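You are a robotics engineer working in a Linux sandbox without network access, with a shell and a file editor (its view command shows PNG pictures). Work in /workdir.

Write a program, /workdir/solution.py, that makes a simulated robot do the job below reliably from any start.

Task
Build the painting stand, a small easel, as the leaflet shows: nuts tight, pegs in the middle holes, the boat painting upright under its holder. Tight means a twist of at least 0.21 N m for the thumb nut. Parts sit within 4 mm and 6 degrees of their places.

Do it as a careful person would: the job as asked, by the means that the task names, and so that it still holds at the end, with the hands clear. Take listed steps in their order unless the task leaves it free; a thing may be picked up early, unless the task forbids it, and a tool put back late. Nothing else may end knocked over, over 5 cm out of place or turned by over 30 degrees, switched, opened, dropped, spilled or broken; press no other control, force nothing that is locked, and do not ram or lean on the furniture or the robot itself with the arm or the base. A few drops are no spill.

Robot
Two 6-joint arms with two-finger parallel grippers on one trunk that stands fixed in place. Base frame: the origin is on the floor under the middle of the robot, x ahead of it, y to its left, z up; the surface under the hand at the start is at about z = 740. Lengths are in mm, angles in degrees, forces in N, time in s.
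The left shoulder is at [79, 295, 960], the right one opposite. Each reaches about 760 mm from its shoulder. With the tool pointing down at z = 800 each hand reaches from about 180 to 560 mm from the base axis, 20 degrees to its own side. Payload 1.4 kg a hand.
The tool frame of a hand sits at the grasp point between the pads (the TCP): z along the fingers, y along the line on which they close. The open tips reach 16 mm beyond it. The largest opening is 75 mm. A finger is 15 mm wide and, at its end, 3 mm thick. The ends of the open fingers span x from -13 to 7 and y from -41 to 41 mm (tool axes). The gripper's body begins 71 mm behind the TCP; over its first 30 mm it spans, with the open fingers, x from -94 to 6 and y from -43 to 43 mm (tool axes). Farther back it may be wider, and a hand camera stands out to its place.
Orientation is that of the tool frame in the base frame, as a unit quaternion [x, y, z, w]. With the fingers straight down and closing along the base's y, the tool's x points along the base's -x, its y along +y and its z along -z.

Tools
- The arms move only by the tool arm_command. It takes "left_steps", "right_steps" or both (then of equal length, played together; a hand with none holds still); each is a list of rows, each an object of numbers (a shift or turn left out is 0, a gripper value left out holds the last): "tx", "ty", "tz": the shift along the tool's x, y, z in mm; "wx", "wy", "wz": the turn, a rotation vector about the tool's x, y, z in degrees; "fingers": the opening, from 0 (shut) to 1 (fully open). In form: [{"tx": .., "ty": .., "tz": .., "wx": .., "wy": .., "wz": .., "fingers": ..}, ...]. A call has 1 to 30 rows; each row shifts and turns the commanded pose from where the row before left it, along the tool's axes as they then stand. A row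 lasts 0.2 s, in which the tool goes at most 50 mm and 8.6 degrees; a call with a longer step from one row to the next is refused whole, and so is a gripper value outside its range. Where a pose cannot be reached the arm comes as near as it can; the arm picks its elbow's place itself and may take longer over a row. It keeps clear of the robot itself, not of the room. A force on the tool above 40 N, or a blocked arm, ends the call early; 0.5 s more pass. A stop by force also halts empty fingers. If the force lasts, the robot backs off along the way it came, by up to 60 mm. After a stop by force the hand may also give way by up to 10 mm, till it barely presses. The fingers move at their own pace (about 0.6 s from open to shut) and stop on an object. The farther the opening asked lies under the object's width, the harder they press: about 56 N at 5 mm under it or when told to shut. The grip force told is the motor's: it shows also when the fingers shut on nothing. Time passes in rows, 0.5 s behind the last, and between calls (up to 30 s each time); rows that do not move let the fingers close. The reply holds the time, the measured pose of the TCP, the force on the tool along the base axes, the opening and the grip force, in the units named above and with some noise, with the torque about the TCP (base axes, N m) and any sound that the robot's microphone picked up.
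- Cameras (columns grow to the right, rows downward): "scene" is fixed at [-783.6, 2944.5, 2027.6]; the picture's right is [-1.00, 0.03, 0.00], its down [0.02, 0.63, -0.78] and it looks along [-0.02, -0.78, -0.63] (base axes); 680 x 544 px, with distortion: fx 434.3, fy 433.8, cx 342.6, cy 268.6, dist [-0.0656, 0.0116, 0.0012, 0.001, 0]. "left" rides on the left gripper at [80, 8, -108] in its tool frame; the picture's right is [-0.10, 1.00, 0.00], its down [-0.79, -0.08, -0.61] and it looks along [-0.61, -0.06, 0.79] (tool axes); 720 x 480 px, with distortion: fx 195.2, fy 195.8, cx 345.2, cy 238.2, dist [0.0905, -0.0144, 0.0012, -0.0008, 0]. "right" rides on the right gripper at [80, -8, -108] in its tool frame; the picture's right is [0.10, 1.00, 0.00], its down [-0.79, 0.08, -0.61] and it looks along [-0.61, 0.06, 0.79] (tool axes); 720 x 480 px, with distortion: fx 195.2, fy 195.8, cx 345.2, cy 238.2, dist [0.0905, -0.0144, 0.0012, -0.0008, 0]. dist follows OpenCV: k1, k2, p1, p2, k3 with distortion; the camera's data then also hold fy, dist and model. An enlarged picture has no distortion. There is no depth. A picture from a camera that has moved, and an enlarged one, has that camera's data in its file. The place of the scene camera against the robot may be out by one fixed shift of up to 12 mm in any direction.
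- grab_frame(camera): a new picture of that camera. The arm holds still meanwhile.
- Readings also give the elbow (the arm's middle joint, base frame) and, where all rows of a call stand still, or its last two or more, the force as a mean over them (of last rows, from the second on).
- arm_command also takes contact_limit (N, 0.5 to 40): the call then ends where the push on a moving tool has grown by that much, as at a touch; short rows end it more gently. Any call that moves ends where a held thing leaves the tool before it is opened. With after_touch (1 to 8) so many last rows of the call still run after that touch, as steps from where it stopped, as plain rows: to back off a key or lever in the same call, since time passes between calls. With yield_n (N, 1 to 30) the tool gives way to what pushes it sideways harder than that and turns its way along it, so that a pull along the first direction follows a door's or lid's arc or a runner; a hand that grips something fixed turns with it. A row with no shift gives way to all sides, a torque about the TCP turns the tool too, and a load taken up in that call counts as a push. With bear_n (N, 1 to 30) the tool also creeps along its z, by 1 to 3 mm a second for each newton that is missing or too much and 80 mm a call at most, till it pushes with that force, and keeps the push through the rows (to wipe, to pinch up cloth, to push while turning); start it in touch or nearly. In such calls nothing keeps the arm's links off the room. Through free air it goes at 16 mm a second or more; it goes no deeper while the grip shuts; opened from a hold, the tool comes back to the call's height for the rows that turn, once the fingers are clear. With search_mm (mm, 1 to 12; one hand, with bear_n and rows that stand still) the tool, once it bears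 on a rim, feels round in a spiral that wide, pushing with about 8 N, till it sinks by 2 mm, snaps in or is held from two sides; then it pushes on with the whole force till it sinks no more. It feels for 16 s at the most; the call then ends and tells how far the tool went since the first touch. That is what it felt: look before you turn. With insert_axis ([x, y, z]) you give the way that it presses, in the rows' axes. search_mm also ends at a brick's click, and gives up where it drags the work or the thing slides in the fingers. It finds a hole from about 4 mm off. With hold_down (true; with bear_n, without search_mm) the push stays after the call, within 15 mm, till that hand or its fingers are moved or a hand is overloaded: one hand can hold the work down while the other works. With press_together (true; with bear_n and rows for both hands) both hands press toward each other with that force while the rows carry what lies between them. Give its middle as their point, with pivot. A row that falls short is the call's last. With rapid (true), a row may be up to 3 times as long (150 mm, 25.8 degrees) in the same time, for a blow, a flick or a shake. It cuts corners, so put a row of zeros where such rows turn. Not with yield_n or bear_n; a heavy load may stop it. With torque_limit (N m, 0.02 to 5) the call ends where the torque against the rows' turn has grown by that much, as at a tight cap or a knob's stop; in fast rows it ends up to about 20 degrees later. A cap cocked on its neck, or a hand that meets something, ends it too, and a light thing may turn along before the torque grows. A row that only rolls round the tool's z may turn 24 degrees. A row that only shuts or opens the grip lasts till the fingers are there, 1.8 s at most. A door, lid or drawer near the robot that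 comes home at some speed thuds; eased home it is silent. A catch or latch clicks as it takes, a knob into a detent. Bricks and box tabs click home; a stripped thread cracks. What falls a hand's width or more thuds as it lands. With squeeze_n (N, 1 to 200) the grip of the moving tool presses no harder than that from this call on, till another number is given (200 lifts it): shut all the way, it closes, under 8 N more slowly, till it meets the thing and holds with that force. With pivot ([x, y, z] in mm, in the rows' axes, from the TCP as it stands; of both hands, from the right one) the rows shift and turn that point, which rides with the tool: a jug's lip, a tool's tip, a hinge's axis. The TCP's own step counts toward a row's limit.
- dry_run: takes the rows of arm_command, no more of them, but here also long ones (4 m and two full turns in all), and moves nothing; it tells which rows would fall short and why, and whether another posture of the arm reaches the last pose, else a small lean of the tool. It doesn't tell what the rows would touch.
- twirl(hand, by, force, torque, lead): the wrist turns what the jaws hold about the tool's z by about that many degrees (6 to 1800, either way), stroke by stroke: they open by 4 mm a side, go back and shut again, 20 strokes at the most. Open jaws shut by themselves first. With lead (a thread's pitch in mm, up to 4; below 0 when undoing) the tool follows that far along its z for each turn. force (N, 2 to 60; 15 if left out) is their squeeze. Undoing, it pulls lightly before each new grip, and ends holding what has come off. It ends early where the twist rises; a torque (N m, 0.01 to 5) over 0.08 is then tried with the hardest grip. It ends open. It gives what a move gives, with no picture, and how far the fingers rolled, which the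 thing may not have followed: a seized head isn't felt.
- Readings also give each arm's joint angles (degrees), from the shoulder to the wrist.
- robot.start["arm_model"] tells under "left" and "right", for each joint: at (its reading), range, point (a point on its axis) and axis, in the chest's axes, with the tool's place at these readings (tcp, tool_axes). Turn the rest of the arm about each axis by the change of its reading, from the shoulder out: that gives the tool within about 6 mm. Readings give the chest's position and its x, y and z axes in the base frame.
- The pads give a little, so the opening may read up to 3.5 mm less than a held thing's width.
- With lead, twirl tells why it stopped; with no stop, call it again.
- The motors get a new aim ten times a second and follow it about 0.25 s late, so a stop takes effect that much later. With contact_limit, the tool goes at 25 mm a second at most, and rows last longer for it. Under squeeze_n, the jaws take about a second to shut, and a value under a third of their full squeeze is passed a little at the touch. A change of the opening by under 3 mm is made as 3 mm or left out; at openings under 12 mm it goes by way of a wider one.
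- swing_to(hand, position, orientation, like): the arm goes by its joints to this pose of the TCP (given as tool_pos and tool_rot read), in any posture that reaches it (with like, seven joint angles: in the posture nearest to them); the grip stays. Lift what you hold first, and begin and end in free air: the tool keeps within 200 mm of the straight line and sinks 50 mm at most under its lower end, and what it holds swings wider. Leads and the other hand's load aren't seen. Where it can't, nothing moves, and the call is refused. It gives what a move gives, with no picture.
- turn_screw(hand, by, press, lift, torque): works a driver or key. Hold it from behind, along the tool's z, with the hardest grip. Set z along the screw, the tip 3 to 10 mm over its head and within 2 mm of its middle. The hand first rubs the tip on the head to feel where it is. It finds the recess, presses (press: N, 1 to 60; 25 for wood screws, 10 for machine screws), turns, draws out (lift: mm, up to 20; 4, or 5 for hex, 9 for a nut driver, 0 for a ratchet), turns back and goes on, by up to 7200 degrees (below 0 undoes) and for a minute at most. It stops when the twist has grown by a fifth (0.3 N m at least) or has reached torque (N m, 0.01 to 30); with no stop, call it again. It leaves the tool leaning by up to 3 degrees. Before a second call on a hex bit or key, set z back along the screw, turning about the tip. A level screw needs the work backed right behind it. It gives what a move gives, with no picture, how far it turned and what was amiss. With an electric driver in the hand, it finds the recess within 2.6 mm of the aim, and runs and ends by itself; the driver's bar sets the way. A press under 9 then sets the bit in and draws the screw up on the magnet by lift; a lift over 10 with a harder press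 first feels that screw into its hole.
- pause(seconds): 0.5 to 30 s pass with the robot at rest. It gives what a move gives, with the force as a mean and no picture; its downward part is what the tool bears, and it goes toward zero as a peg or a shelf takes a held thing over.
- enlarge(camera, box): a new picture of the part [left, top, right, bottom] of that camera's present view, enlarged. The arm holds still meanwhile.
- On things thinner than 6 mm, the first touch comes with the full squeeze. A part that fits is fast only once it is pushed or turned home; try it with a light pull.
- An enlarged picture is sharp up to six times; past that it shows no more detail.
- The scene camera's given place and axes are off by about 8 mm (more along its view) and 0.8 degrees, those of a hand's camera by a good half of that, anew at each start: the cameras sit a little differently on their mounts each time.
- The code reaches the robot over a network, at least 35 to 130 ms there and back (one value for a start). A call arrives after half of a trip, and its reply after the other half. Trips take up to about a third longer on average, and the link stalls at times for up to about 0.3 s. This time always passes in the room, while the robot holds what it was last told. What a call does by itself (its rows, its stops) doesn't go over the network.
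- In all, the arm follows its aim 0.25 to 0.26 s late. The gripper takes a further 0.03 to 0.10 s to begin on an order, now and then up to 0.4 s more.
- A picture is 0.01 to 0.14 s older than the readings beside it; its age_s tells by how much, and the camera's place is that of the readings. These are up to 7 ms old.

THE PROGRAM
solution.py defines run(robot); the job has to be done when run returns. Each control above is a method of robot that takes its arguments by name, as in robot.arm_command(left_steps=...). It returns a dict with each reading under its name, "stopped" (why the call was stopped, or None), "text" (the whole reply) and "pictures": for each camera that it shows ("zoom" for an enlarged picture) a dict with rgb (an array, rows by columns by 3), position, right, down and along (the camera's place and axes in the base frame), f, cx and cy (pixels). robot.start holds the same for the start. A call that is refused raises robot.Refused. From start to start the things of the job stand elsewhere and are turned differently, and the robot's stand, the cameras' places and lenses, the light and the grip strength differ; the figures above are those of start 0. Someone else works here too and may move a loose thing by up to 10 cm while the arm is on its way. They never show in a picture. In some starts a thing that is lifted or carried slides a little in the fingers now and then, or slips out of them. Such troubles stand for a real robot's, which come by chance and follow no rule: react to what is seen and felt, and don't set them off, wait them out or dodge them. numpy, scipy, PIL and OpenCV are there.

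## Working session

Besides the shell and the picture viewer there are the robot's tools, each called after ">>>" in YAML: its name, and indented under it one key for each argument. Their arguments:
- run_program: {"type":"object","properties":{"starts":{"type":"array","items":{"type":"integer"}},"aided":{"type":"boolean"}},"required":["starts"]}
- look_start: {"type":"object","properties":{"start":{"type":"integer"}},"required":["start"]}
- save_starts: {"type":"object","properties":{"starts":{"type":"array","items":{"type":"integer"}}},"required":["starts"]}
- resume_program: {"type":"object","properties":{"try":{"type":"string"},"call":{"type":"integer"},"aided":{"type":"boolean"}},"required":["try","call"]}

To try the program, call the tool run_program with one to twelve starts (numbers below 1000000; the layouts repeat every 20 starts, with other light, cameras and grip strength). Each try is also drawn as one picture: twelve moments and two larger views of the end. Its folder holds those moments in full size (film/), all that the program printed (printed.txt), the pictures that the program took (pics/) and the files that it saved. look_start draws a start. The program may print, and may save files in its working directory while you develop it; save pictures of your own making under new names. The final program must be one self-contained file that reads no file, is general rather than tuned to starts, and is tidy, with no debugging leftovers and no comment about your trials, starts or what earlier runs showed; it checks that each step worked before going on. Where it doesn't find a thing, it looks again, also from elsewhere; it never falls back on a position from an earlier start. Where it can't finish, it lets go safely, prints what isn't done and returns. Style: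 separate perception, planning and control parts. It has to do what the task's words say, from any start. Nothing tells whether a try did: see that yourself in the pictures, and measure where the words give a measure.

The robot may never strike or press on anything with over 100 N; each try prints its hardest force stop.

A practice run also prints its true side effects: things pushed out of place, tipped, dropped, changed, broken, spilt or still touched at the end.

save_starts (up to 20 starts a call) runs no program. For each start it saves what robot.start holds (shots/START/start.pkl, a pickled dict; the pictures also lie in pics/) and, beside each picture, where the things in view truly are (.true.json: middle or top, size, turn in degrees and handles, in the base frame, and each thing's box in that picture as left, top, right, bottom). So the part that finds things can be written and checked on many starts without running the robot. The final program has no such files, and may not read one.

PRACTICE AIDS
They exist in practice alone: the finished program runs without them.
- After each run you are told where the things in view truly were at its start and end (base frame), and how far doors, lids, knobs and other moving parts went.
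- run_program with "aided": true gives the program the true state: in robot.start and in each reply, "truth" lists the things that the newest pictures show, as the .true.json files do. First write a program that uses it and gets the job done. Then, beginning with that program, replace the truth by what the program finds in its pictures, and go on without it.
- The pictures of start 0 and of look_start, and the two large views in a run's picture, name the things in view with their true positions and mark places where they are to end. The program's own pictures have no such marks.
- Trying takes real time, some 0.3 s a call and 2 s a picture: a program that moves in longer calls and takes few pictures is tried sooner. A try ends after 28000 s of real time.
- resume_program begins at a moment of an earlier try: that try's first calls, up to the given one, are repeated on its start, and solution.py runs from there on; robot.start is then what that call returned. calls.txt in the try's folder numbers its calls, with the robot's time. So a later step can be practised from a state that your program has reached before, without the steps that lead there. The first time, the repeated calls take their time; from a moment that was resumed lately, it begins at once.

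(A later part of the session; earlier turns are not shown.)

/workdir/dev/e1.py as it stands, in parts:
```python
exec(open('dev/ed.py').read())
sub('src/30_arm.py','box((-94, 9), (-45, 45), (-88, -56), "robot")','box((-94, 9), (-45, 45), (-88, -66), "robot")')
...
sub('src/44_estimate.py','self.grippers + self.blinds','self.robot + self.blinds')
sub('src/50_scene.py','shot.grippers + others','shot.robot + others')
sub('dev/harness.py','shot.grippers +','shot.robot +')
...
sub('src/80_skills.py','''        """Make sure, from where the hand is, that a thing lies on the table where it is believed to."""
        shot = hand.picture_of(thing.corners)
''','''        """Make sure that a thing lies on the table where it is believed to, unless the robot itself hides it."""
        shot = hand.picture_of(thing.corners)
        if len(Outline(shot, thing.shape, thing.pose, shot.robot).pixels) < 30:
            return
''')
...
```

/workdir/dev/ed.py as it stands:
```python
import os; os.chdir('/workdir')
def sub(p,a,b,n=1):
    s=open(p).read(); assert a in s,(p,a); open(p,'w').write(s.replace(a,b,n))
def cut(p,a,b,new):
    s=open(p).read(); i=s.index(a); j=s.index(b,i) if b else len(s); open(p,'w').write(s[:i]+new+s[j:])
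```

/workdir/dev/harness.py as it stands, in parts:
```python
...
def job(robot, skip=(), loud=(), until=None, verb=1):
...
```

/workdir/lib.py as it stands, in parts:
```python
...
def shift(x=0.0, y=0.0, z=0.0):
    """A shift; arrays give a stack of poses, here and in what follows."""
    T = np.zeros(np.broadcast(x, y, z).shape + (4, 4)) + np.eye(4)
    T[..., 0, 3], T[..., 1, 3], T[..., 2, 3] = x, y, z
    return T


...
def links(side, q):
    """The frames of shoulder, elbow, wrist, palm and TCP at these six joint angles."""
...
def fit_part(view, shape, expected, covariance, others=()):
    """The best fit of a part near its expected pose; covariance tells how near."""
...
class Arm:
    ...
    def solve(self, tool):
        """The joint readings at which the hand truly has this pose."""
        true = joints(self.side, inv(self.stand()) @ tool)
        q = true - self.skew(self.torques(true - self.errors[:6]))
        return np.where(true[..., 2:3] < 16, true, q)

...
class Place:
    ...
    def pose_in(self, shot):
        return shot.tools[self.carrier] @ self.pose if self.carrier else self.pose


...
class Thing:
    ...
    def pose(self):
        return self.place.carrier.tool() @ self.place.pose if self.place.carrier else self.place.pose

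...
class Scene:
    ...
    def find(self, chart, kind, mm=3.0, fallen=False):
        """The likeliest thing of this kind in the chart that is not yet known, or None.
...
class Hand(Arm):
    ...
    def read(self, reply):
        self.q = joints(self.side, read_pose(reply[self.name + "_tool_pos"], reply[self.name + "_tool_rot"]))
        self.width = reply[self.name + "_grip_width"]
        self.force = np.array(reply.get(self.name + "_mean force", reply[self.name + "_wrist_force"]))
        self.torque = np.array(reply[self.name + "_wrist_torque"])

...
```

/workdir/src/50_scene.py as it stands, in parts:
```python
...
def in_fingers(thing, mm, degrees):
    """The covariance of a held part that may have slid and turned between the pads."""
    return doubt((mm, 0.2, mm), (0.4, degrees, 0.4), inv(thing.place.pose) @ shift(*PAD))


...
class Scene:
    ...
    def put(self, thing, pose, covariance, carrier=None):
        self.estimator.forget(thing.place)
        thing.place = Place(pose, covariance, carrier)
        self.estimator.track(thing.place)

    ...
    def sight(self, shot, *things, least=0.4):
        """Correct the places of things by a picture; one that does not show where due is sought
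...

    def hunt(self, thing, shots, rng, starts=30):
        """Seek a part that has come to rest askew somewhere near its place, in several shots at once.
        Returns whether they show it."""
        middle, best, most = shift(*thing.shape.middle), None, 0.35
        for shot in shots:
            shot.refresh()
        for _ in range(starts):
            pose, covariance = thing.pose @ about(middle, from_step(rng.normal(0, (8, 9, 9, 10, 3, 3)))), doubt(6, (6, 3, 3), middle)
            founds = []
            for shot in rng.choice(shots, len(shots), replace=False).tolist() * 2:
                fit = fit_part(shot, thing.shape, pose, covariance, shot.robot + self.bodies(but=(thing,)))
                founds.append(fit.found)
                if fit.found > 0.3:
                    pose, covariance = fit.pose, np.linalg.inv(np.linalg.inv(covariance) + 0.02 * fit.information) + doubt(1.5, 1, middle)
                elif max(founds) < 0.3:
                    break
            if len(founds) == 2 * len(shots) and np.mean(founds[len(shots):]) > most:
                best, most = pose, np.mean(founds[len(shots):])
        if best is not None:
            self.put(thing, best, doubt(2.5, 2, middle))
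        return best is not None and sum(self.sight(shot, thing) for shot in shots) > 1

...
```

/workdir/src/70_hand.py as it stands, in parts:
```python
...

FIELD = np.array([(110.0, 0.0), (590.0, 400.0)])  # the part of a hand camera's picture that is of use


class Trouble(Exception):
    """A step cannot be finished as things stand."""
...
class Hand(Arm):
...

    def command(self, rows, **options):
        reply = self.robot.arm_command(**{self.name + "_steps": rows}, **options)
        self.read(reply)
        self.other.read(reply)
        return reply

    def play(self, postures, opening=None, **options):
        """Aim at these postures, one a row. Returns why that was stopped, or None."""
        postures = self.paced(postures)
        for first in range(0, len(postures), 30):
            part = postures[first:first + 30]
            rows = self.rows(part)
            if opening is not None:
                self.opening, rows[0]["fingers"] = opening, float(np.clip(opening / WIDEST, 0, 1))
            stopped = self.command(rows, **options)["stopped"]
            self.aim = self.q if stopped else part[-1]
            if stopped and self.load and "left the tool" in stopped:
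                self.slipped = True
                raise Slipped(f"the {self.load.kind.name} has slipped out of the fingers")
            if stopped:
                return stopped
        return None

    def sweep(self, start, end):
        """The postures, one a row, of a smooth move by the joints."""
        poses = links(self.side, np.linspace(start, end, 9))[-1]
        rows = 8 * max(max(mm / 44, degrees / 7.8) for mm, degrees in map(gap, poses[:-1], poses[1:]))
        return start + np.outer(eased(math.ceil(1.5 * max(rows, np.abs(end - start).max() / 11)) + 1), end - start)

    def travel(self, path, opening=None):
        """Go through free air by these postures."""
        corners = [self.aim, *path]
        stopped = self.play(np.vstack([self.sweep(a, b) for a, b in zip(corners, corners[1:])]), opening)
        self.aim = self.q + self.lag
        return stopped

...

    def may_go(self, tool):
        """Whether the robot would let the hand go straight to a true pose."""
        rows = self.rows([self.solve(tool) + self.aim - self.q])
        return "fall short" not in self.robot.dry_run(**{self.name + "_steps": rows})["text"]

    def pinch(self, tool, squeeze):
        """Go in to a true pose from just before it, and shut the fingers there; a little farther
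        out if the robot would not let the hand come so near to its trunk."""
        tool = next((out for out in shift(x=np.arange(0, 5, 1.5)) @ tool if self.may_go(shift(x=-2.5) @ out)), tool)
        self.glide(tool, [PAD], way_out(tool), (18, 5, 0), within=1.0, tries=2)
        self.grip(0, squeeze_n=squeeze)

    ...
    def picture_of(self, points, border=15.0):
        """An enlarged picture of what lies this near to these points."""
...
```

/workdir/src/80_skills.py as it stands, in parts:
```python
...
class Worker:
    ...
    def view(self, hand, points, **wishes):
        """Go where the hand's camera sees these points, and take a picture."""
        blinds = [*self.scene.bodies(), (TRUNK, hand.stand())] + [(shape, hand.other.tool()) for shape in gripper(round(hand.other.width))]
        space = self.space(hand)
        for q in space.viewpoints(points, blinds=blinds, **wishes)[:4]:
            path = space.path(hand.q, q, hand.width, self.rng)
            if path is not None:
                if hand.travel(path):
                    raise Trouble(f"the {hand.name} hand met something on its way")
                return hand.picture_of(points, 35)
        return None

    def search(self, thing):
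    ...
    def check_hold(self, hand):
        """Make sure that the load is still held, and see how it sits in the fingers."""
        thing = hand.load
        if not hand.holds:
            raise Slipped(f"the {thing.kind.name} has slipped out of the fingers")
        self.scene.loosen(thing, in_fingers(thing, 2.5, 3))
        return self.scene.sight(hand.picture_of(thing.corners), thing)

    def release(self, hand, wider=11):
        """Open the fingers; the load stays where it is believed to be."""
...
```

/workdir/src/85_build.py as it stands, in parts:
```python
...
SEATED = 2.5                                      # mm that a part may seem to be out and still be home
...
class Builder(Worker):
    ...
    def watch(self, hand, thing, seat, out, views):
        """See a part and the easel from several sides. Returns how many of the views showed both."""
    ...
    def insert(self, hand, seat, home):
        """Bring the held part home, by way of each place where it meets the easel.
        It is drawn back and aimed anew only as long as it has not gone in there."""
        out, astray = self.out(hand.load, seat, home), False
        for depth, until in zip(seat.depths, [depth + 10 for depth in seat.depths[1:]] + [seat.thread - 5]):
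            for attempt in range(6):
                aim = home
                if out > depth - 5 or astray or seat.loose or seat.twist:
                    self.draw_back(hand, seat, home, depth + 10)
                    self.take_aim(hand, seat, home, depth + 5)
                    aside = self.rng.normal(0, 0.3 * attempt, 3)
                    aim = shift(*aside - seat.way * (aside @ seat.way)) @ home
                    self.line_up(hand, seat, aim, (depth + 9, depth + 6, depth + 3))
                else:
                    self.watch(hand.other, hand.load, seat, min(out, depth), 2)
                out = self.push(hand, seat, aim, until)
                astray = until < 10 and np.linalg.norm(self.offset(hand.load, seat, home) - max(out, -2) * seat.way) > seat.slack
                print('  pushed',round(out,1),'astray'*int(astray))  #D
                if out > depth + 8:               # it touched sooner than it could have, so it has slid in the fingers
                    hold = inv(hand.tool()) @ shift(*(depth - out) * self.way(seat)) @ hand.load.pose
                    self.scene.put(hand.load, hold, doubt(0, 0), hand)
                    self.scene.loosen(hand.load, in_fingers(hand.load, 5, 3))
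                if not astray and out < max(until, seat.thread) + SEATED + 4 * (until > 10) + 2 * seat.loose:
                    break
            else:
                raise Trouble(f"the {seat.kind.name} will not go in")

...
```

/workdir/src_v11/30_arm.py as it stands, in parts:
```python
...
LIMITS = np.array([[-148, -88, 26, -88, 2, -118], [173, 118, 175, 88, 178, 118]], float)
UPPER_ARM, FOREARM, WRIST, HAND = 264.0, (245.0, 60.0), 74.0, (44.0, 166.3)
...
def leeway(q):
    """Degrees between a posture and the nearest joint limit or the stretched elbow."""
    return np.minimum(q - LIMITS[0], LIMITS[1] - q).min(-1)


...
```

View /workdir/v/a.png

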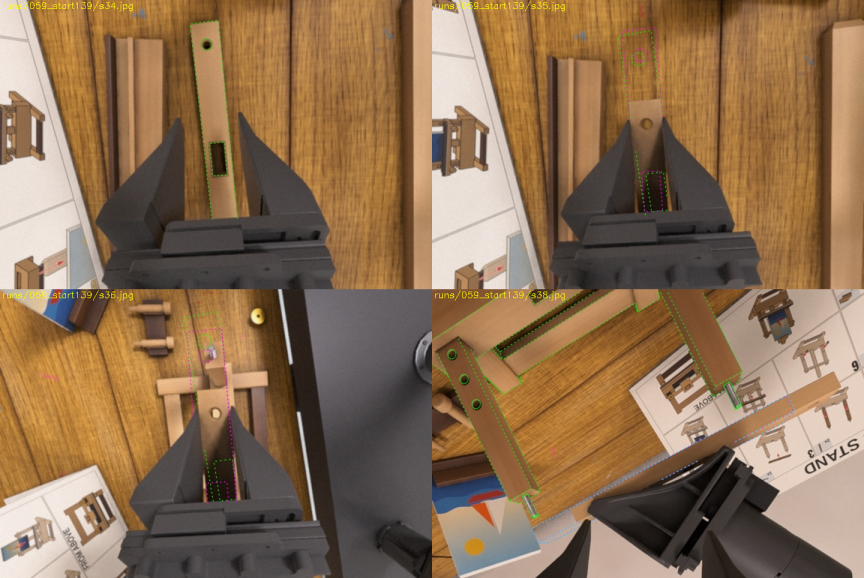

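```bash
cd /workdir; cat > dev/k4.py <<'E'
exec(open('/workdir/lib.py').read())
import glob
np.set_printoptions(precision=0, suppress=True, linewidth=190)
ALL=[]
for f in sorted(glob.glob('/workdir/runs/*/lead.txt')):
    try: a=np.loadtxt(f)
    except Exception: continue
    if a.ndim==2 and len(a)>100: ALL.append(a)
A=np.vstack(ALL); A=A[np.abs(A[:,7:13]).max(1)<6]; q=A[:,1:7]
c=np.radians(np.cumsum(q[:,1:4],axis=1))
rad=20+264*np.sin(c[:,0])+245*np.sin(c[:,1])-60*np.cos(c[:,1])+74*np.sin(c[:,2])
P=links(1,q)[3][:,:3,3]-(60,300,960); print(np.abs(np.abs(rad)-np.hypot(P[:,0],P[:,1])).max())
print(len(q), np.percentile(rad,[0,0.05,0.1,0.3,1,3,10]), (q[:,0]>80).mean(), (q[:,0]>85).mean(), (rad<80).mean())
print(np.c_[q,rad][q[:,0]>82][::6][:40])
E
OMP_NUM_THREADS=1 python3 dev/k4.py; grep -n "leeway\|LIMITS" src/*.py | cut -c1-170
```

```text
2.2737367544323206e-13
44487 [ 12.  83.  98. 126. 176. 211. 258.] 0.004653044709690472 0.0014835794726549328 0.00040461258345134534
[[ 86. -63. 155.  44. 134.  77.  83.]
 [ 88. -40. 145.  45. 128. -32. 140.]
 [ 98. -50. 164.  16. 153.  75. 124.]
 [ 85.  41.  90.  51. 139.   2. 417.]
 [ 83.  41.  89.  49. 139.  -1. 420.]
 [ 85. -67. 170.  17. 140.  64.  94.]
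 [ 83.  40.  92.  48. 139.  -1. 413.]
 [ 84. -38. 118.  67. 123.  90. 129.]
 [ 91.  40.  95.  33. 160.  -5. 420.]
 [ 82.  38.  96.  45. 141.  -3. 402.]
 [ 88.  43.  95.   5. 143. -41. 453.]
 [ 88.  43.  94.   7. 143. -39. 453.]
 [ 86.  43.  95.   4. 144. -42. 453.]
 [ 89.  40. 101. -10. 154. -38. 446.]
 [ 87. -54. 146.  32. 127.  64. 115.]
 [ 84.  43.  85.  51. 137.   2. 430.]
 [ 83.  43.  84.  51. 137.   1. 433.]
 [ 88.  43.  84.  57. 137.   8. 427.]
 [ 83.  40.  92.  48. 139.  -1. 412.]
 [ 83. -41. 125.  61. 123.  88. 125.]
 [ 82. -55. 142.  57. 119.  71.  88.]]
src/30_arm.py:8:LIMITS = np.array([[-148, -88, 26, -88, 2, -118], [173, 118, 175, 88, 178, 118]], float)
src/30_arm.py:66:def leeway(q):
src/30_arm.py:68:    return np.minimum(q - LIMITS[0], LIMITS[1] - q).min(-1)
src/30_arm.py:73:    return np.clip(q, LIMITS[0] + 1, LIMITS[1] - 1)
src/60_plan.py:48:        room = 5 * (leeway(q) - 1)
src/60_plan.py:71:        room = (5 * (leeway(q) - 1)).min(0)
src/60_plan.py:105:        order = np.flatnonzero(leeway(q) > 5)
src/62_grasp.py:58:    return 1.5 * np.log(np.clip(leeway(hand.solve(tools)), 1, 22) / 5)
src/62_grasp.py:194:            merit += np.where((leeway(hand.solve(tools)) > 8) & (tools[:, 2, 2] < 0.4), comfort(tools, hand), -np.inf)
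src/62_grasp.py:291:        fine = (space.allows(tools[None], 40) > 1.5) & (leeway(space.hand.solve(tools)) > 5)
src/66_spots.py:53:    """The leeway of the joints at a seat, for its part picked with the tool tilted so far at most.
src/66_spots.py:58:    return np.max([np.minimum(leeway(hand.solve(sites[:, None] @ tools)).max(1), 12) - 5 * (hand.side * y < -100) for hand in hands], axis=0)
src/70_hand.py:124:        if leeway(way).min() < 0 and not roughly:
src/70_hand.py:126:        return self.play(np.clip(way, *LIMITS) + self.aim - self.q)
src/70_hand.py:135:        if leeway(aim) < 0:
```

```bash
cd /workdir; cat > dev/e30.py <<'E'
exec(open('dev/ed.py').read())
sub('src/30_arm.py', "[173, 118, 175, 88, 178, 118]], float)", "[86, 118, 175, 88, 178, 118]], float)    # short of the mast")
sub('src/30_arm.py', '''    """Degrees between a posture and the nearest joint limit or the stretched elbow."""
    return np.minimum(q - LIMITS[0], LIMITS[1] - q).min(-1)
''', '''    """Degrees between a posture and the nearest joint limit, the stretched elbow, or the palm over the shoulder."""
    angles = np.radians(np.cumsum(q[..., 1:4], axis=-1))
    palm = np.sin(angles) @ (UPPER_ARM, FOREARM[0], WRIST) - FOREARM[1] * np.cos(angles[..., 1])
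    return np.minimum(np.minimum(q - LIMITS[0], LIMITS[1] - q).min(-1), (palm - 40) / 5)
''')
sub('src/70_hand.py', '''            stopped = self.command(rows, **options)["stopped"]
            self.aim = self.q if stopped else part[-1]
''', '''            lead, reply = self.aim - self.q, self.command(rows, **options)
            stopped = reply["stopped"]
            if not stopped and "out of reach" in reply["text"]:
                print("  REFUSED", self.name, self.q, self.other.q, reply["text"][reply["text"].index("out of reach"):][:170])  #D
                self.aim = self.q + lead
                return "out of reach"
            self.aim = self.q if stopped else part[-1]
''')
sub('src/70_hand.py', '''        """Go through free air by these postures."""
        corners = [self.aim, *path]
        stopped = self.play(np.vstack([self.sweep(a, b) for a, b in zip(corners, corners[1:])]), opening)
''', '''        """Go through free air by these postures, if the robot would go all the way. Returns why not, or None."""
        corners = [self.aim, *path]
        way = np.vstack([self.sweep(a, b) for a, b in zip(corners, corners[1:])])
        stopped = self.play(way, opening) if self.may_go(way[::-1][::len(way) // 30 + 1][::-1]) else "out of reach"
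''')
sub('src/70_hand.py', '''    def may_go(self, tool):
        """Whether the robot would let the hand go straight to a true pose."""
        rows = self.rows([self.solve(tool) + self.aim - self.q])
        return "fall short" not in self.robot.dry_run(**{self.name + "_steps": rows})["text"]

''', '')
sub('src/70_hand.py', '''    def command(self, rows, **options):
''', '''    def may_go(self, postures):
        """Whether the robot would let the hand go by these postures."""
        text = self.robot.dry_run(**{self.name + "_steps": self.rows(postures)})["text"]
        if "fall short" in text and len(postures) > 1: print("  BARRED", self.name, self.q, postures[-1], self.other.q, text[:50], text[text.find("(row"):][:150])  #D
        return "fall short" not in text

    def command(self, rows, **options):
''')
sub('src/70_hand.py', '''        tool = next((out for out in shift(x=np.arange(0, 5, 1.5)) @ tool if self.may_go(shift(x=-2.5) @ out)), tool)
''', '''        tools = shift(x=np.arange(0, 5, 1.5)) @ tool
        tool = next((out for out in tools if self.may_go([self.solve(shift(x=-2.5) @ out) + self.aim - self.q])), tool)
''')
E
python3 dev/e30.py; grep -n "travel(" src/*.py | cut -c1-190
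```

```text
src/70_hand.py:121:    def travel(self, path, opening=None):
src/80_skills.py:37:        if hand.travel(path, opening if opening == narrow else None):
src/80_skills.py:46:            if path is None or hand.travel(path):
src/80_skills.py:54:            hand.travel([stance(hand, *PARKED)])
src/80_skills.py:59:                    hand.travel([stance(hand, np.add(position, aside), yaw, pitch)])
src/80_skills.py:61:                hand.travel([stance(hand, *PARKED)])
src/80_skills.py:73:                if hand.travel(path):
```

```bash
cd /workdir; cat > dev/e31.py <<'E'
exec(open('dev/ed.py').read())
sub('src/70_hand.py', '''FIELD = np.array([(110.0, 0.0), (590.0, 400.0)])  # the part of a hand camera's picture that is of use
''', '''FIELD = np.array([(110.0, 0.0), (590.0, 400.0)])  # the part of a hand camera's picture that is of use
BARRED = "out of reach"                           # how the robot tells of rows that it leaves out
''')
s=open('src/70_hand.py').read()
s=s.replace('if not stopped and "out of reach" in reply["text"]:','if not stopped and BARRED in reply["text"]:').replace('return "out of reach"','return BARRED').replace('else "out of reach"','else BARRED')
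open('src/70_hand.py','w').write(s)
sub('src/80_skills.py', '''            if path is not None:
                if hand.travel(path):
                    raise Trouble(f"the {hand.name} hand met something on its way")
                return hand.picture_of(points, 35)
        return None
''', '''            stopped = BARRED if path is None else hand.travel(path)
            if not stopped:
                return hand.picture_of(points, 35)
            if stopped != BARRED:
                raise Trouble(f"the {hand.name} hand met something on its way")
        return None
''')
sub('src/80_skills.py', '''        if hand.travel(path, opening if opening == narrow else None):
            raise Trouble(f"the {hand.name} hand met something on its way")
''', '''        if hand.travel(path, opening if opening == narrow else None):
            raise Trouble(f"the {hand.name} hand was stopped on its way")
''')
sub('src/80_skills.py', '''        return self.scene.sight(hand.picture_of(thing.corners), thing)

    def release''', '''        shot = hand.picture_of(thing.corners)
        if not self.scene.sight(shot, thing) and self.scene.slid_far(shot, thing):
            raise Trouble(f"the {thing.kind.name} has slid far in the fingers")

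    def release''')
sub('src/50_scene.py', '''    def hunt(self, thing, shots, rng, starts=30):
''', '''    def slid_far(self, shot, thing):
        """Seek a long part that is held all along its own length. Returns whether it clearly shows far from its place."""
        way, found = np.eye(3)[thing.shape.size.argmax()], {}
        if thing.shape.size.max() < 200:
            return False
        for mm in range(-96, 97, 12):
            fit = fit_part(shot, thing.shape, thing.place.pose_in(shot) @ shift(*way * mm), in_fingers(thing, 4, 2), shot.robot)
            found[mm] = fit.found * min(fit.count / 50, 1)
        best = max(found, key=found.get)
        print('  along', thing.kind.name, best, round(found[best], 2), (100 * np.array(list(found.values()))).astype(int))  #D
        if found[best] < max(found[-12], found[0], found[12], 0.25) + 0.2:
            return False
        self.put(thing, thing.place.pose @ shift(*way * best), in_fingers(thing, 5, 3), thing.place.carrier)
        return self.sight(shot, thing)

    def hunt(self, thing, shots, rng, starts=30):
''')
E
python3 dev/e31.py; grep -n "check_hold" src/*.py | cut -c1-120; cat > dev/t16.py <<'E'
def run(robot):
    job(robot, until='rail')
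E
./build.sh dev/t16.py
```

```text
src/80_skills.py:143:        self.check_hold(hand)
src/80_skills.py:145:    def check_hold(self, hand):
src/80_skills.py:166:        self.check_hold(hand)
src/80_skills.py:180:        self.check_hold(giver)
src/80_skills.py:190:        self.check_hold(taker)
src/85_build.py:171:        self.check_hold(hand)
src/85_build.py:352:            self.check_hold(hand)
```

>>> resume_program:
  try: "059_start139"
  call: 197

```text
start 139: the program ran to its end; ended at 892 s after 344 calls; force stops 0; side effects: none; picture: runs/062_start139/film.png
truly, at the start (base frame, mm): easel base middle [352.0, 45.0, 775.0], turned -175.0 degrees; easel upright middle [285.0, 331.0, 749.0], turned -3.0 degrees; ledge peg middle [406.0, -136.0, 758.0], turned -98.0 degrees; easel upright middle [339.0, 318.0, 749.0], turned 1.0 degrees; ledge peg middle [397.0, -197.0, 758.0], turned -98.0 degrees; easel mast middle [206.0, 361.0, 746.0], turned 5.0 degrees; cross rail middle [393.0, 340.0, 747.0], turned -86.0 degrees; canvas ledge middle [468.0, 358.0, 755.0], turned 85.0 degrees; canvas holder middle [321.0, -346.0, 751.0], turned 35.0 degrees; boat painting middle [514.0, -240.0, 836.0], turned -128.0 degrees; thumb nut middle [197.0, -152.0, 747.0], turned -93.0 degrees; thumb nut middle [427.0, -404.0, 747.0], turned -77.0 degrees; peg rest middle [397.0, -166.0, 749.0], turned -98.0 degrees; leaflet middle [644.0, 290.0, 873.0], turned -82.0 degrees; slotted rest middle [514.0, -240.0, 755.0], turned -128.0 degrees
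truly, at the end (base frame, mm): easel base middle [322.0, 57.0, 775.0], turned -97.0 degrees; easel upright middle [334.0, 156.0, 871.0], turned 83.0 degrees; ledge peg middle [406.0, -136.0, 758.0], turned -98.0 degrees; easel upright middle [311.0, -43.0, 871.0], turned 83.0 degrees; ledge peg middle [397.0, -197.0, 758.0], turned -98.0 degrees; easel mast middle [206.0, 361.0, 746.0], turned 5.0 degrees; cross rail middle [335.0, 55.0, 962.0], turned -97.0 degrees; canvas ledge middle [468.0, 358.0, 755.0], turned 85.0 degrees; boat painting middle [514.0, -240.0, 836.0], turned -128.0 degrees; peg rest middle [397.0, -166.0, 749.0], turned -98.0 degrees; slotted rest middle [514.0, -240.0, 755.0], turned -128.0 degrees; leaflet middle [644.0, 290.0, 873.0], turned -82.0 degrees
-1.4  2.4 -0. ] x21 
  s54 r base 0.49/774 [ 0.1  0.1 -0.3  0.1 -0.1 -0. ] rail* 0.39/110 [ 1.6 -0.  -2.  -0.3 -0.1  0.6] x13 
  s55 l rail* 0.50/75 [-0.9  0.   2.7  0.2 -2.  -0. ] x1 
  s56 l base 0.62/161 [-0.7  0.  -4.6  0.1 -0.4  0.2] rail* 0.50/76 [-0.1  0.2  0.1  0.2 -0.1  0.1] x6 
  pushed 5.5 
  s57 r base 0.45/430 [ 1.3  0.7  3.  -0.   0.2 -0.4] rail* 0.65/152 [-0.5  0.4 -3.  -1.2  2.1 -0.1] x19 
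  s58 r base 0.50/237 [-1.5  0.6 -0.4 -0.2 -0.2  0.2] rail* 0.65/140 [ 2.6 -2.1  0.5  1.   0.5 -0.1] x22 
  s59 l rail* 0.47/76 [-0.8  0.3  2.2  0.2 -1.9  0.1] x1 
  s60 l base 0.62/161 [ 0.3  0.2 -3.8 -0.1 -0.4  0.1] rail* 0.49/76 [-0.2  0.3  0.4  0.2 -0.5  0.1] x4 
  pushed 5.4 
Trouble: the rail will not go in
[457] put_away
  s61 l rail* 0.52/93 [-0.4  0.8  1.2  0.1 -0.9  0.7] x3 
  s62 l rail 0.48/131 [-0.4 -0.4 -1.2 -0.  -0.  -1. ] x1 
  s63 l base 0.55/768 [ 0.8 -0.7 -0.3 -0.1 -0.2 -0.2] x1 
[476] take rail left m=7.2 last=False at [359. 424. 762.] z=[ -0.   0. -10.] w=24.0 skew=0
  s64 l rail 0.62/263 [ 0.2 -0.3  0.3  0.1 -0.2  0.1] x0 
  s65 l rail* 0.50/146 [-2.3  0.3 -0.6 -0.3 -0.5 -0.1] x1 
  width 23.1
  s66 l rail* 0.48/143 [-1.5  0.3  2.1  0.2  0.4 -0.1] x1 
  s67 l rail 0.53/190 [ 2.5 -0.3 -2.   0.  -0.   0.2] x1 
[497] take rail right m=7.3 last=True at [503. -30. 760.] z=[-0.  5. -9.] w=24.0 skew=0
  s68 r rail 0.39/185 [ 0.6  3.  -0.3  0.1 -0.   0. ] x1 
  colours 0.59
  s69 r rail* 0.50/143 [ 2.2  0.3  0.3  0.2 -0.8  0.1] x1 
  width 23.1
  s70 r rail* 0.35/145 [ 0.9  0.1 -0.8 -0.2 -0.  -0. ] rail* 0.35/145 [ 0.9  0.1 -0.8 -0.3 -0.  -0. ] x-1 NO
  along rail 0 0.28 [16 16 13  8  9 13 18 18 28 20 20  8  8 10 12 11 11]
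  s71 r base 0.67/394 [-1.2 -1.   1.5  0.3  0.5  0.2] rail* 0.37/104 [ 0.8  0.6 -0.4 -0.2 -0.2  0.2] rail* 0.35/104 [ 0.9  0.5 -0.6 -0.3 -0.1  0.1] x2 NO
  s72 l base 0.42/356 [ 0.2  0.4 -2.4 -0.  -0.1  1.2] rail* 0.82/231 [ 0.2 -2.9 -3.6 -0.9  0.6 -0.1] x11 
  s73 l base 0.56/579 [-0.4 -0.6  0.6 -0.1  0.3 -0.7] rail* 0.41/174 [-2.5 -0.1 -0.4  0.4 -0.4 -0.1] x17 
  s74 r rail* 0.32/133 [ 2.4  1.1  1.5  0.2 -0.1 -0.3] rail* 0.32/133 [ 2.4  1.1  1.6  0.2 -0.2 -0.3] x-1 NO
  along rail 0 0.27 [18 19 18 18 14 17 19 23 27 21 19 14  9  9 12 10 10]
  s75 r base 0.59/412 [ 0.5 -0.5  1.6  0.5  0.1 -0.2] rail* 0.38/100 [ 2.4  1.6  2.6  0.3 -0.7 -0.1] x5 
  pushed 1.1 
  s76 r base 0.52/395 [ 0.8  2.6 -0.4  0.   0.1 -0.3] rail 0.37/143 [-1.3 -3.9  0.6  0.5 -0.1 -0.1] x4 
result rail [0.2 1.3 0.7] [0.4 0.1 0.1]
CP rail call=541 t=892
```

```bash
cd /workdir; grep -v '^    \[' runs/062_start139/printed.txt | cut -c1-170 | head -62
```

```text
resume 059_start139/cp_336.1_290.0.pkl 0
[197] take rail left m=8.1 last=True at [398. 303. 761.] z=[ 0. -5. -9.] w=24.0 skew=0
  s1 l rail 0.49/133 [ 1.5 -0.3 -1.  -0.  -0.1  0.5] x1 
  s2 l rail* 0.15/86 [ 2.8 -0.1  2.9 -0.1 -4.1  0.1] rail* 0.14/88 [ 3.   0.1  2.4 -0.1 -3.5  0.2] x-1 NO
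  along rail 60 0.36 [13 13 10 12 13 14  8  9 15 15 11 12 35 36 10  7  7]
  width 23.1
  s3 l rail* 0.12/74 [ 4.3 -0.8 -0.  -0.1 -1.3 -0.5] rail* 0.12/74 [-0.4 -0.1  8.8  0.1 -5.1 -0.3] x-1 NO
  along rail 60 0.19 [15 15 15  9  8  7  6  7 11 14 15 11 18 18  5  7  3]
  s4 l base 0.64/136 [-0.4  0.3  0.3  0.3 -0.1 -0.1] rail* 0.16/101 [ 1.2 -3.9  5.7 -0.  -1.6 -0.8] rail* 0.11/95 [-0.7  0.2  9.4 -0.1 -0.8  1.3] x0 NO
  s5 r base 0.56/529 [ 1.6  0.7  2.3 -0.2 -0.2  0. ] rail* 0.26/141 [10.7 -1.5  2.6  0.4  0.   0.2] rail* 0.26/142 [11.4 -0.5  2.8  0.6  0.1 -0.2] x2 NO
  s6 r base 0.50/245 [ 0.9  2.  -1.8 -0.1 -0.2  0.4] rail* 0.32/179 [ 1.7 -2.3  0.8 -0.6  0.3 -0.9] rail* 0.35/172 [ 8.5 -2.8  0.9 -0.6  0.2 -1.2] x11 NO
  s7 r base 0.58/660 [ 2.2  0.6 -0.5 -0.2  0.  -0.2] rail* 0.18/93 [ 1.  -0.   3.7 -0.8 -1.   0.2] rail* 0.22/77 [18.5  1.2  5.   0.3  0.6 -0.7] x8 NO
  s8 r base 0.46/389 [-1.3 -0.4 -0.2 -0.1  0.1  0.2] rail* 0.56/47 [ 0.3 -0.9  1.7 -0.2 -0.1  0.8] x3 
  s9 l rail* 0.12/82 [ 2.4 -0.8  1.5 -0.  -1.2 -0.4] rail* 0.16/131 [ 5.7 -0.9 -4.7  0.2 -2.1  1.2] x-1 NO
  along rail 48 0.2 [ 6  7  9  2  4  3  2  3  9 10  5  8 20 20  5  4  1]
  s10 l base 0.60/169 [-1.7  0.2 -1.3  0.1 -0.1 -0. ] rail* 0.12/82 [ 3.8 -0.8 -1.  -0.   0.8 -0.7] rail* 0.15/93 [ 1.8  4.9  2.9  0.  -4.4  3.5] x1 NO
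  s11 r base 0.52/213 [ 1.7 -0.1  0.1 -0.1  0.   1.4] rail* 0.09/168 [ 3.3 -0.5  1.4 -0.1 -1.1 -0.2] rail* 0.20/169 [12.9  2.6  5.8  0.4  0.6  2.1] x7 NO
  s12 r base 0.54/550 [-0.6 -2.1  2.6  0.2 -0.2 -1.3] rail* 0.14/156 [ 3.4  0.   1.   0.  -0.   0.3] rail* 0.14/156 [3.5 0.1 1.1 0.1 0.  0.2] x36 NO
  s13 r base 0.46/796 [-0.  -0.7 -0.6 -0.3  0.  -0.4] rail* 0.16/115 [ 5.   1.4  4.5  0.2 -3.7  0.7] rail* 0.15/106 [ 5.6  1.   4.2  0.1 -4.1 -0.2] x3 NO
  pushed 2.7 
  s14 r base 0.49/473 [ 0.6 -0.8  1.4 -0.1 -0.4 -0.7] rail* 0.44/87 [-0.  -1.3  5.2 -0.1 -7.2 -0.3] x9 
  s15 r base 0.50/240 [-1.5  1.5 -2.6  0.1  0.4  0.3] rail* 0.29/72 [-0.1 -0.5 -1.   0.1  0.   0.1] rail* 0.29/53 [ 7.2 -1.8 -1.2 -0.5 -0.3 -0.2] x19 NO
  s16 r base 0.42/277 [-0.4  1.1 -1.2 -0.1 -0.1 -0.5] rail* 0.44/61 [ 1.6 -3.3 -1.5  2.4  0.3 -0.2] x19 
    wiggle 2.5 [-3.4  2.1 17.7] 9.7
  s17 l rail* 0.11/122 [0.3 1.3 2.3 0.1 0.9 0.8] rail* 0.11/133 [0.  1.5 2.9 0.3 1.7 0.7] x-1 NO
  along rail 60 0.12 [ 6  9  9 10  6  6  4  8  8 10 10  9 10 11  3  1  8]
  s18 l base 0.57/146 [-2.3  1.7 -0.9 -0.2  0.1  0.1] rail* 0.12/132 [-0.4  1.9  4.1  0.3 -0.2  1. ] rail* 0.11/105 [ 1.3  1.1 -0.3  0.1  5.6  0.2] x1 NO
  s19 r base 0.43/259 [ 1.9 -1.9  0.4  0.3  0.1  1. ] rail* 0.33/164 [ 2.4 -1.1  1.6 -0.8  0.9 -0.2] rail* 0.39/157 [10.3 -3.   1.9 -0.8  0.8 -0.7] x6 NO
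  s20 r base 0.46/277 [-0.9  2.3 -0.2 -0.1 -0.2 -0.5] rail* 0.24/124 [ 4.1  3.8  0.4 -0.9  1.1  1.3] rail* 0.25/123 [ 5.9  2.8  0.6 -0.9  1.2  1.5] x10 NO
  s21 r base 0.57/608 [ 1.  -0.2  1.8 -0.2 -0.1 -0.9] rail* 0.26/61 [ 3.1 -0.6  0.4  0.1 -0.7  0.2] rail* 0.28/64 [ 7.3 -2.  -0.4 -0.1 -0.3 -0.3] x16 NO
  pushed 18.4 
  s22 l base 0.58/141 [-1.   1.6 -0.9 -0.1 -0.  -0.3] rail* 0.13/124 [-0.9  3.5  4.7 -0.1 -1.   0.6] rail* 0.13/124 [-0.8  3.1  4.4 -0.1 -0.7  1.3] x1 NO
  s23 r base 0.55/358 [ 0.8 -1.3 -0.6 -0.1 -0.1 -0.3] rail* 0.27/144 [-0.3 -1.7  0.1 -1.   0.5 -0.4] rail* 0.27/143 [-0.1 -1.8  0.1 -1.2  0.6 -0.4] x1 NO
  s24 r base 0.41/206 [-1.6  1.5  0.5 -0.   0.   0.3] rail* 0.24/157 [ 2.4  4.1 -0.1 -1.1  1.5  1.6] rail* 0.25/144 [ 7.8  3.2  0.1 -1.1  1.5  1.5] x5 NO
  s25 r base 0.51/556 [ 0.7 -0.9  0.8 -0.2  0.2  0. ] rail* 0.29/125 [-0.3  0.6  0.  -0.1 -0.5  0.1] rail* 0.28/126 [-0.2  1.1  0.2  0.  -0.5  0.2] x3 NO
  s26 r base 0.62/665 [-0.3 -1.5 -1.1 -0.3  0.   0.2] rail* 0.18/80 [ 6.7  2.6 -1.4  0.1 -1.2 -0.1] rail* 0.18/81 [ 7.2  1.2 -3.8 -0.1 -0.6 -0.2] x3 NO
Trouble: the rail and its place cannot be seen together
[314] put_away
  s27 l rail* 0.09/147 [ 1.1  1.  -0.9 -0.1  0.4  0.8] rail* 0.10/139 [ 3.6  0.9 -7.6 -0.1  5.7 -0.4] x-1 NO
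  along rail 60 0.32 [10  9  9  8  7  7  5  4  8  5  7  7 24 32 11  8  7]
  s28 l rail 0.28/181 [ 0.2  1.6  2.3 -0.  -0.  -1.5] rail 0.30/171 [11.7  1.4  2.6 -0.  -0.3 -1.4] x-1 NO
Trouble: the rail is not where it was
  s29 l base 0.55/764 [-0.5 -0.6 -0.1  0.1 -0.  -0.1] x0 
[333] search rail[358. 380. 747.]
  s30 l rail 0.64/214 [ 1.5 -4.5  1.5 -0.5  0.  -2. ] x3 
  s31 l rail 0.59/212 [ 1.1  2.9 -0.8  0.1  0.   0.3] x5 
[339] take rail left m=3.2 last=True at [355. 392. 761.] z=[-0. -5. -9.] w=24.0 skew=0
  s32 l rail 0.54/185 [-1.  -1.5  0.2  0.3 -0.1 -0. ] x1 
  s33 l rail* 0.50/94 [-1.7  0.9  2.3 -0.5 -2.6  0.6] x2 
  width 23.1
  s34 l rail* 0.39/94 [-0.  -0.   0.7 -0.1 -0.3 -0.1] x0 
  s35 l base 0.61/134 [ 0.9 -0.3 -0.7  0.3 -0.2 -0.1] rail* 0.38/94 [-0.  -0.1 -0.7 -0.1  0.3 -0. ] x1 
  s36 r base 0.56/505 [-0.5  0.4  1.1 -0.2  0.2 -0.1] rail* 0.29/124 [ 2.  -2.4  0.7 -0.7  0.5  0.1] rail* 0.48/144 [ 2.4 -2.7 -1.8  0.3  2.1 -0.4] x4 
  s37 r base 0.50/185 [ 1.1  2.4 -0.2 -0.2  0.   0.5] rail* 0.68/165 [-0.2 -2.4  1.5 -1.   0.3 -0.2] x18 
  s38 l rail* 0.52/75 [-0.1  0.8  7.   0.1 -2.8  0.2] x5 
  s39 l base 0.59/161 [-1.2  0.9 -1.2  0.3 -0.   0.1] rail* 0.52/75 [-0.1  0.3  0.4  0.2 -0.2  0.2] x1 
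  pushed 6.5 
  s40 r base 0.42/208 [ 0.3 -1.4  0.4 -0.3  0.4  0.9] rail* 0.69/167 [ 0.2  0.  -5.9 -0.3  2.5  0.5] x28 
  s41 r base 0.57/573 [-0.  -1.4 -1.3  0.1 -0.4 -0.6] rail* 0.44/139 [-0.3  0.  -2.3  0.3  0.2 -0.1] x15 
  s42 l rail* 0.52/76 [-0.9 -0.   3.7  0.2 -2.3 -0. ] x1 
  s43 l base 0.60/158 [ 1.   0.4 -3.2 -0.1 -0.4 -0.2] rail* 0.48/76 [-0.1  0.2  0.2  0.2 -0.2  0.1] x3 
  pushed 6.2 
```

```bash
cd /workdir; cat > dev/e32.py <<'E'
exec(open('dev/ed.py').read())
sub('src/50_scene.py', '''        if found[best] < max(found[-12], found[0], found[12], 0.25) + 0.2:
            return False
        self.put(thing, thing.place.pose @ shift(*way * best), in_fingers(thing, 5, 3), thing.place.carrier)
        return self.sight(shot, thing)
''', '''        if found[best] < 2 * max(found[-12], found[0], found[12], 0.14):
            return False
        self.put(thing, thing.place.pose @ shift(*way * best), in_fingers(thing, 5, 3), thing.place.carrier)
        return True
''')
sub('src/85_build.py', '''            for attempt in range(6):
                aim = home
''', '''            enough = max(until, seat.thread) + SEATED + 4 * (until > 10) + 2 * seat.loose
            for attempt in range(6):
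                aim = home
''')
sub('src/85_build.py', '''                else:
                    self.watch(hand.other, hand.load, seat, min(out, depth), 2)
''', '''                elif self.watch(hand.other, hand.load, seat, min(out, depth), 2) == 2 and self.out(hand.load, seat, home) < enough - 1:
                    out = self.out(hand.load, seat, home)
                    print('  watched',round(out,1))  #D
                    break
''')
sub('src/85_build.py', '''                if not astray and out < max(until, seat.thread) + SEATED + 4 * (until > 10) + 2 * seat.loose:
''', '''                if not astray and out < enough:
''')
E
python3 dev/e32.py; cat src/64_steps.py; awk '/CP right press/{f=1} f' runs/059_start122/log.txt | cut -c1-150 | head -70
```

```text
# =============================================================================
# Planning: where each part belongs, in the easel's own axes
# =============================================================================

class Seat:
    """A part's place on the easel. It goes in against the way, pushed with up to force. The points in
    tips lead; they meet the easel when the part is still as far out as depths tells. A loose part is only
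    laid on, coming from the front. A part that is screwed on gets its first twist as it comes, and stays
    out by what the thread has yet to draw. Once let go, a part may sag."""

    def __init__(self, kind, pose, way, tips, depths, force, loose=False, leans=(0,), twist=0, thread=0.0, sag=np.eye(4)):
        self.kind, self.pose, self.way = KINDS[kind], BEAM @ pose, BEAM[:3, :3] @ way
        self.tips, self.depths, self.force = apply(self.pose, np.reshape(tips, (-1, 3))), depths, force
        self.loose, self.leans, self.twist, self.thread, self.sag = loose, leans, twist, thread, sag
        self.slack = 6.5 if loose or twist else 9.5   # mm that it may seem to be aside when it is in
        self.entry = self.way * (depths[0] + 12) - 12 * loose * BEAM[:3, 1]

    def goal(self, easel, handicaps):
        poses = [easel @ self.pose @ turn(X, lean) @ same for lean in self.leans for same in self.kind.alike]
        merits = np.repeat(-0.1 * np.abs(self.leans), len(self.kind.alike))
        return Goal(poses, easel[:3, :3] @ self.entry, merits, self.twist, handicaps)

    def out(self, mm):
        return shift(*self.way * mm)


UPRIGHT_TOP = 190 - SOCKET_DEPTH
HOLE = 75 - SOCKET_DEPTH
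ENDS = [(-SPAN, 0, 0), (SPAN, 0, 0)]
DROOP = about(BEAM @ shift(0, -9.5, HOLE), turn(X, 3))      # the pegs have play in their holes
SIDES = {"left": -SPAN, "right": SPAN}
SEATS = {
    **{f"{side} upright": Seat("upright", shift(x, -0.5, -SOCKET_DEPTH), Z, (0, 0, 0), [SOCKET_DEPTH], 6) for side, x in SIDES.items()},
    "rail": Seat("rail", shift(0, -0.5, UPRIGHT_TOP), Z, ENDS, [21], 5),
    **{f"{side} nut": Seat("nut", shift(x, -0.5, UPRIGHT_TOP + 14), Z, (0, 0, 0), [7], 4, twist=60, thread=5.7) for side, x in SIDES.items()},
    "mast": Seat("mast", shift(0, -0.5, -SOCKET_DEPTH), Z, (0, 0, 0), [UPRIGHT_TOP + 14 + SOCKET_DEPTH, SOCKET_DEPTH], 6),
    **{f"{side} peg": Seat("peg", shift(x, -67.5, HOLE) @ LYING, -Y, 75 * Z, [17], 4, sag=DROOP) for side, x in SIDES.items()},
    "ledge": Seat("ledge", shift(0, -32.5, HOLE - 1.9), Z, ENDS, [12], 3, loose=True, leans=(0, 4, 8), sag=DROOP),
    "painting": Seat("painting", shift(0, -20.5, HOLE + 18.1), Z, [(-65, 0, 0), (65, 0, 0)], [9], 3, loose=True),
    "holder": Seat("holder", shift(0, -11.5, HOLE + 191.1), Z, (0, 11, 7), [37], 4)}
CP right press call=940 t=1574
  s109 r painting 0.72/193 [0.  0.4 1.2 0.4 0.4 0.5] x3 
[944] take painting right m=-5.4 last=True at [ 650. -323.  912.] z=[ 4.  9. -2.] w=16.0 skew=25
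  s110 r painting 0.59/164 [ 1.7  5.2 -2.1  0.2 -0.6 -0.1] x8 
  s111 r painting* 0.63/87 [-2.2  0.9  0.1  0.6 -0.1  0.1] x1 
  width 15.4
  s112 r painting* 0.49/79 [ 0.  -0.   0.1  0.1  0.  -0.1] x0 
  s113 r base 0.43/333 [-0.7 -0.6 -0.8 -0.4 -0.  -0.4] painting* 0.43/77 [-0.1 -0.1 -0.2  0.   0.2  0. ] x1 
  s114 l base 0.47/1051 [-0.5 -1.4 -0.1 -0.1  0.5  0.2] painting* 0.59/160 [-1.5  1.2  0.   0.1 -0.3  0.4] x4 
  s115 l base 0.42/965 [ 0.8  0.5  0.7 -0.1 -0.3  0. ] painting* 0.56/121 [ 0.5  0.5  0.6  0.1 -0.4 -1.1] x6 
    [ 0.2 -1.4  9.5] 0 [-1.3  1.7 -0.7]
    [-0.2 -3.   6.2] 0 [0.7 5.6 2.8]
    [-0.   0.4  3.5] 0 [-0.2  0.2  0.1]
    [ 1.3 -0.1  0.2] 0 [ 1.8 -4.3 -3. ]
    [-1.  -0.2 -0.7] 0 [ 0.8 -0.8  1.4]
    [-1.4 -0.5 -1.4] 2 [ 1.  -0.8  2.7]
    [-1.2 -1.  -1.9] 3 [ 0.6 -0.2  4.2]
  s116 r painting* 0.43/94 [-6.7 -0.3  5.2 -0.2  2.7 -0.1] x3 
  s117 r base 0.41/224 [-0.8 -0.7 -0.9 -0.2 -0.5  0.2] painting* 0.43/91 [-1.1 -0.   0.4 -0.1 -0.3  0. ] x2 
  pushed 4.9 astray
  s118 r base 0.53/183 [ 1.2  2.6  0.3  0.4  0.1 -0.3] painting* 0.29/73 [-0.9 -0.1  0.3 -0.1 -0.5 -0. ] painting* 0.40/65 [11.4  0.8 -7.2 -0.2 -3.2  
  s119 l base 0.49/1189 [-0.8 -0.7  1.4  0.   0.4  0.3] painting* 0.69/129 [ 5.3  0.6 -3.6  0.  -4.2 -0.8] x13 
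  s120 l base 0.46/1131 [ 2.  -0.6 -1.6 -0.2 -0.5 -0.6] painting* 0.68/141 [ 3.2 -0.2 -1.4 -0.1  0.1 -0.2] x28 
    [-0.1 -0.4 12.1] 0 [0.6 0.  0.3]
    [-0.1 -1.2  9.5] 0 [ 0.2 -0.2 -0.1]
    [ 0.6 -0.5  7.5] 0 [-0.2 -0.3  0.8]
    [ 1.1 -1.2  2.5] 0 [ 0.1 -1.1 -1. ]
    [-0.2 -1.   0.3] 0 [ 0.9 -0.6  0.5]
    [-1.3 -1.2  0.3] 0 [ 1.1 -0.1  1.5]
    [-0.7 -1.8 -0.7] 2 [ 2.6 -1.6  1.4]
    [-0.8 -1.7 -1.2] 3 [1.7 1.2 4.3]
  s121 r painting* 0.44/93 [-5.2 -0.4  3.8  0.1  2.  -0. ] x2 
  s122 r base 0.37/217 [ 0.5 -1.1 -1.4 -0.3 -0.3 -0.1] painting* 0.42/92 [-0.8  0.   0.2 -0.  -0.3  0. ] x2 
  pushed 5.0 astray
  s123 r base 0.48/185 [ 1.1  1.9  0.2  0.3 -0.1 -0. ] painting* 0.46/73 [-0.8 -0.1  0.3  0.1 -0.5  0. ] x2 
  s124 l base 0.48/1177 [-1.4 -0.5  1.2 -0.   0.6  0.4] painting* 0.71/130 [ 4.9 -0.2 -4.  -0.  -2.8 -0.5] x16 
  s125 l base 0.46/1134 [ 1.5 -0.2 -1.3 -0.2 -0.5 -0.6] painting* 0.67/142 [ 2.8 -0.1 -1.  -0.1  0.2 -0.1] x29 
    [ 1.5 -1.4  7.6] 0 [-0.4 -1.  -2.5]
    [ 1.6 -0.7  3.4] 0 [-0.4 -0.  -4.9]
    [ 0.7 -1.5  0.1] 0 [ 2.  -0.4 -0.7]
    [-0.8 -2.4 -0.1] 0 [ 1.6 -2.8  2.5]
    [-0.5 -2.8 -0.8] 2 [ 2.  -1.4  2.1]
    [-1.4 -3.2 -1.1] 3 [ 1.8 -1.3  4.5]
  s126 r painting* 0.42/94 [-4.1 -0.1  3.4  0.1  1.6  0. ] x1 
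  s127 r base 0.39/205 [ 3.2 -0.9 -2.3 -0.3 -0.2 -0.2] painting* 0.44/83 [-0.8  0.   0.2 -0.  -0.4  0. ] x3 
  pushed 5.1 astray
  s128 r base 0.50/177 [ 0.3  1.3  0.   0.2 -0.4  0.1] painting* 0.47/75 [-0.9 -0.1  0.4 -0.1 -0.3 -0. ] x1 
  s129 l base 0.43/1004 [-3.7  1.   0.6  0.   0.2 -0. ] painting* 0.57/119 [ 4.8  1.9 -4.6  0.2 -2.4  0.2] x21 
  s130 l base 0.50/952 [ 1.9 -0.9  0.1 -0.1  0.2 -0.1] painting* 0.85/135 [ 1.5 -1.3 -0.3  0.   0.1  0.3] x7 
    [-0.1 -0.3 10.4] 0 [-0.2  0.8 -0.8]
    [ 4.2 -5.   1.2] 2 [ 0.4  0.  -1.2]
    [ 1.3 -0.8 -0.4] 1 [ 1.2 -0.6  0.6]
    [-0.7  0.2  0.2] 0 [-0.1  0.2 -1.5]
    [-0.  -0.6 -0.9] 2 [ 0.9 -1.1  0.4]
    [-0.9 -0.6 -0.5] 1 [1.1 0.1 3.1]
    [-0.7 -0.3 -1.3] 3 [0.  0.3 2.8]
  s131 r painting* 0.48/93 [-3.7 -0.4  3.4  0.   1.7 -0.1] x1 
  s132 r base 0.43/213 [ 2.6 -1.2 -2.4 -0.2 -0.   0. ] painting* 0.48/92 [-0.8 -0.1  0.2 -0.1 -0.2  0. ] x3 
  pushed 4.7 astray
  s133 r base 0.49/185 [ 0.5  1.1  1.   0.2  0.4 -0.1] painting* 0.49/76 [-0.8 -0.1  0.5 -0.  -0.2 -0. ] x1 
  s134 l base 0.47/1136 [-3.8  0.7  1.  -0.2 -0.   0.3] painting* 0.66/153 [ 3.4 -0.5 -2.8 -0.1 -2.   1.5] x16 
  s135 l base 0.43/1070 [ 1.   0.   0.5  1.  -0.2  0.1] painting* 0.69/114 [ 1.2  2.5 -1.   0.1 -0.3 -0.9] x23 
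    [ 0.  -1.2  8.1] 0 [-0.8  2.   1.5]
    [ 0.1 -0.3  5.5] 0 [ 0.8 -1.1 -0.1]
    [ 1.2 -0.6  1.2] 0 [0.9 0.6 0.1]
    [ 1.   0.  -0.5] 0 [ 0.7 -0.6  0.5]
    [-1.9 -0.2 -0.2] 0 [-0.3 -0.1  2.9]
    [-1.4 -1.4 -1.4] 2 [ 0.5 -3.  -0.5]
    [-2.5 -0.8 -0.8] 1 [0.7 0.7 3.2]
    [-2.3 -1.5 -1.5] 3 [ 0.1 -0.8  4. ]
```

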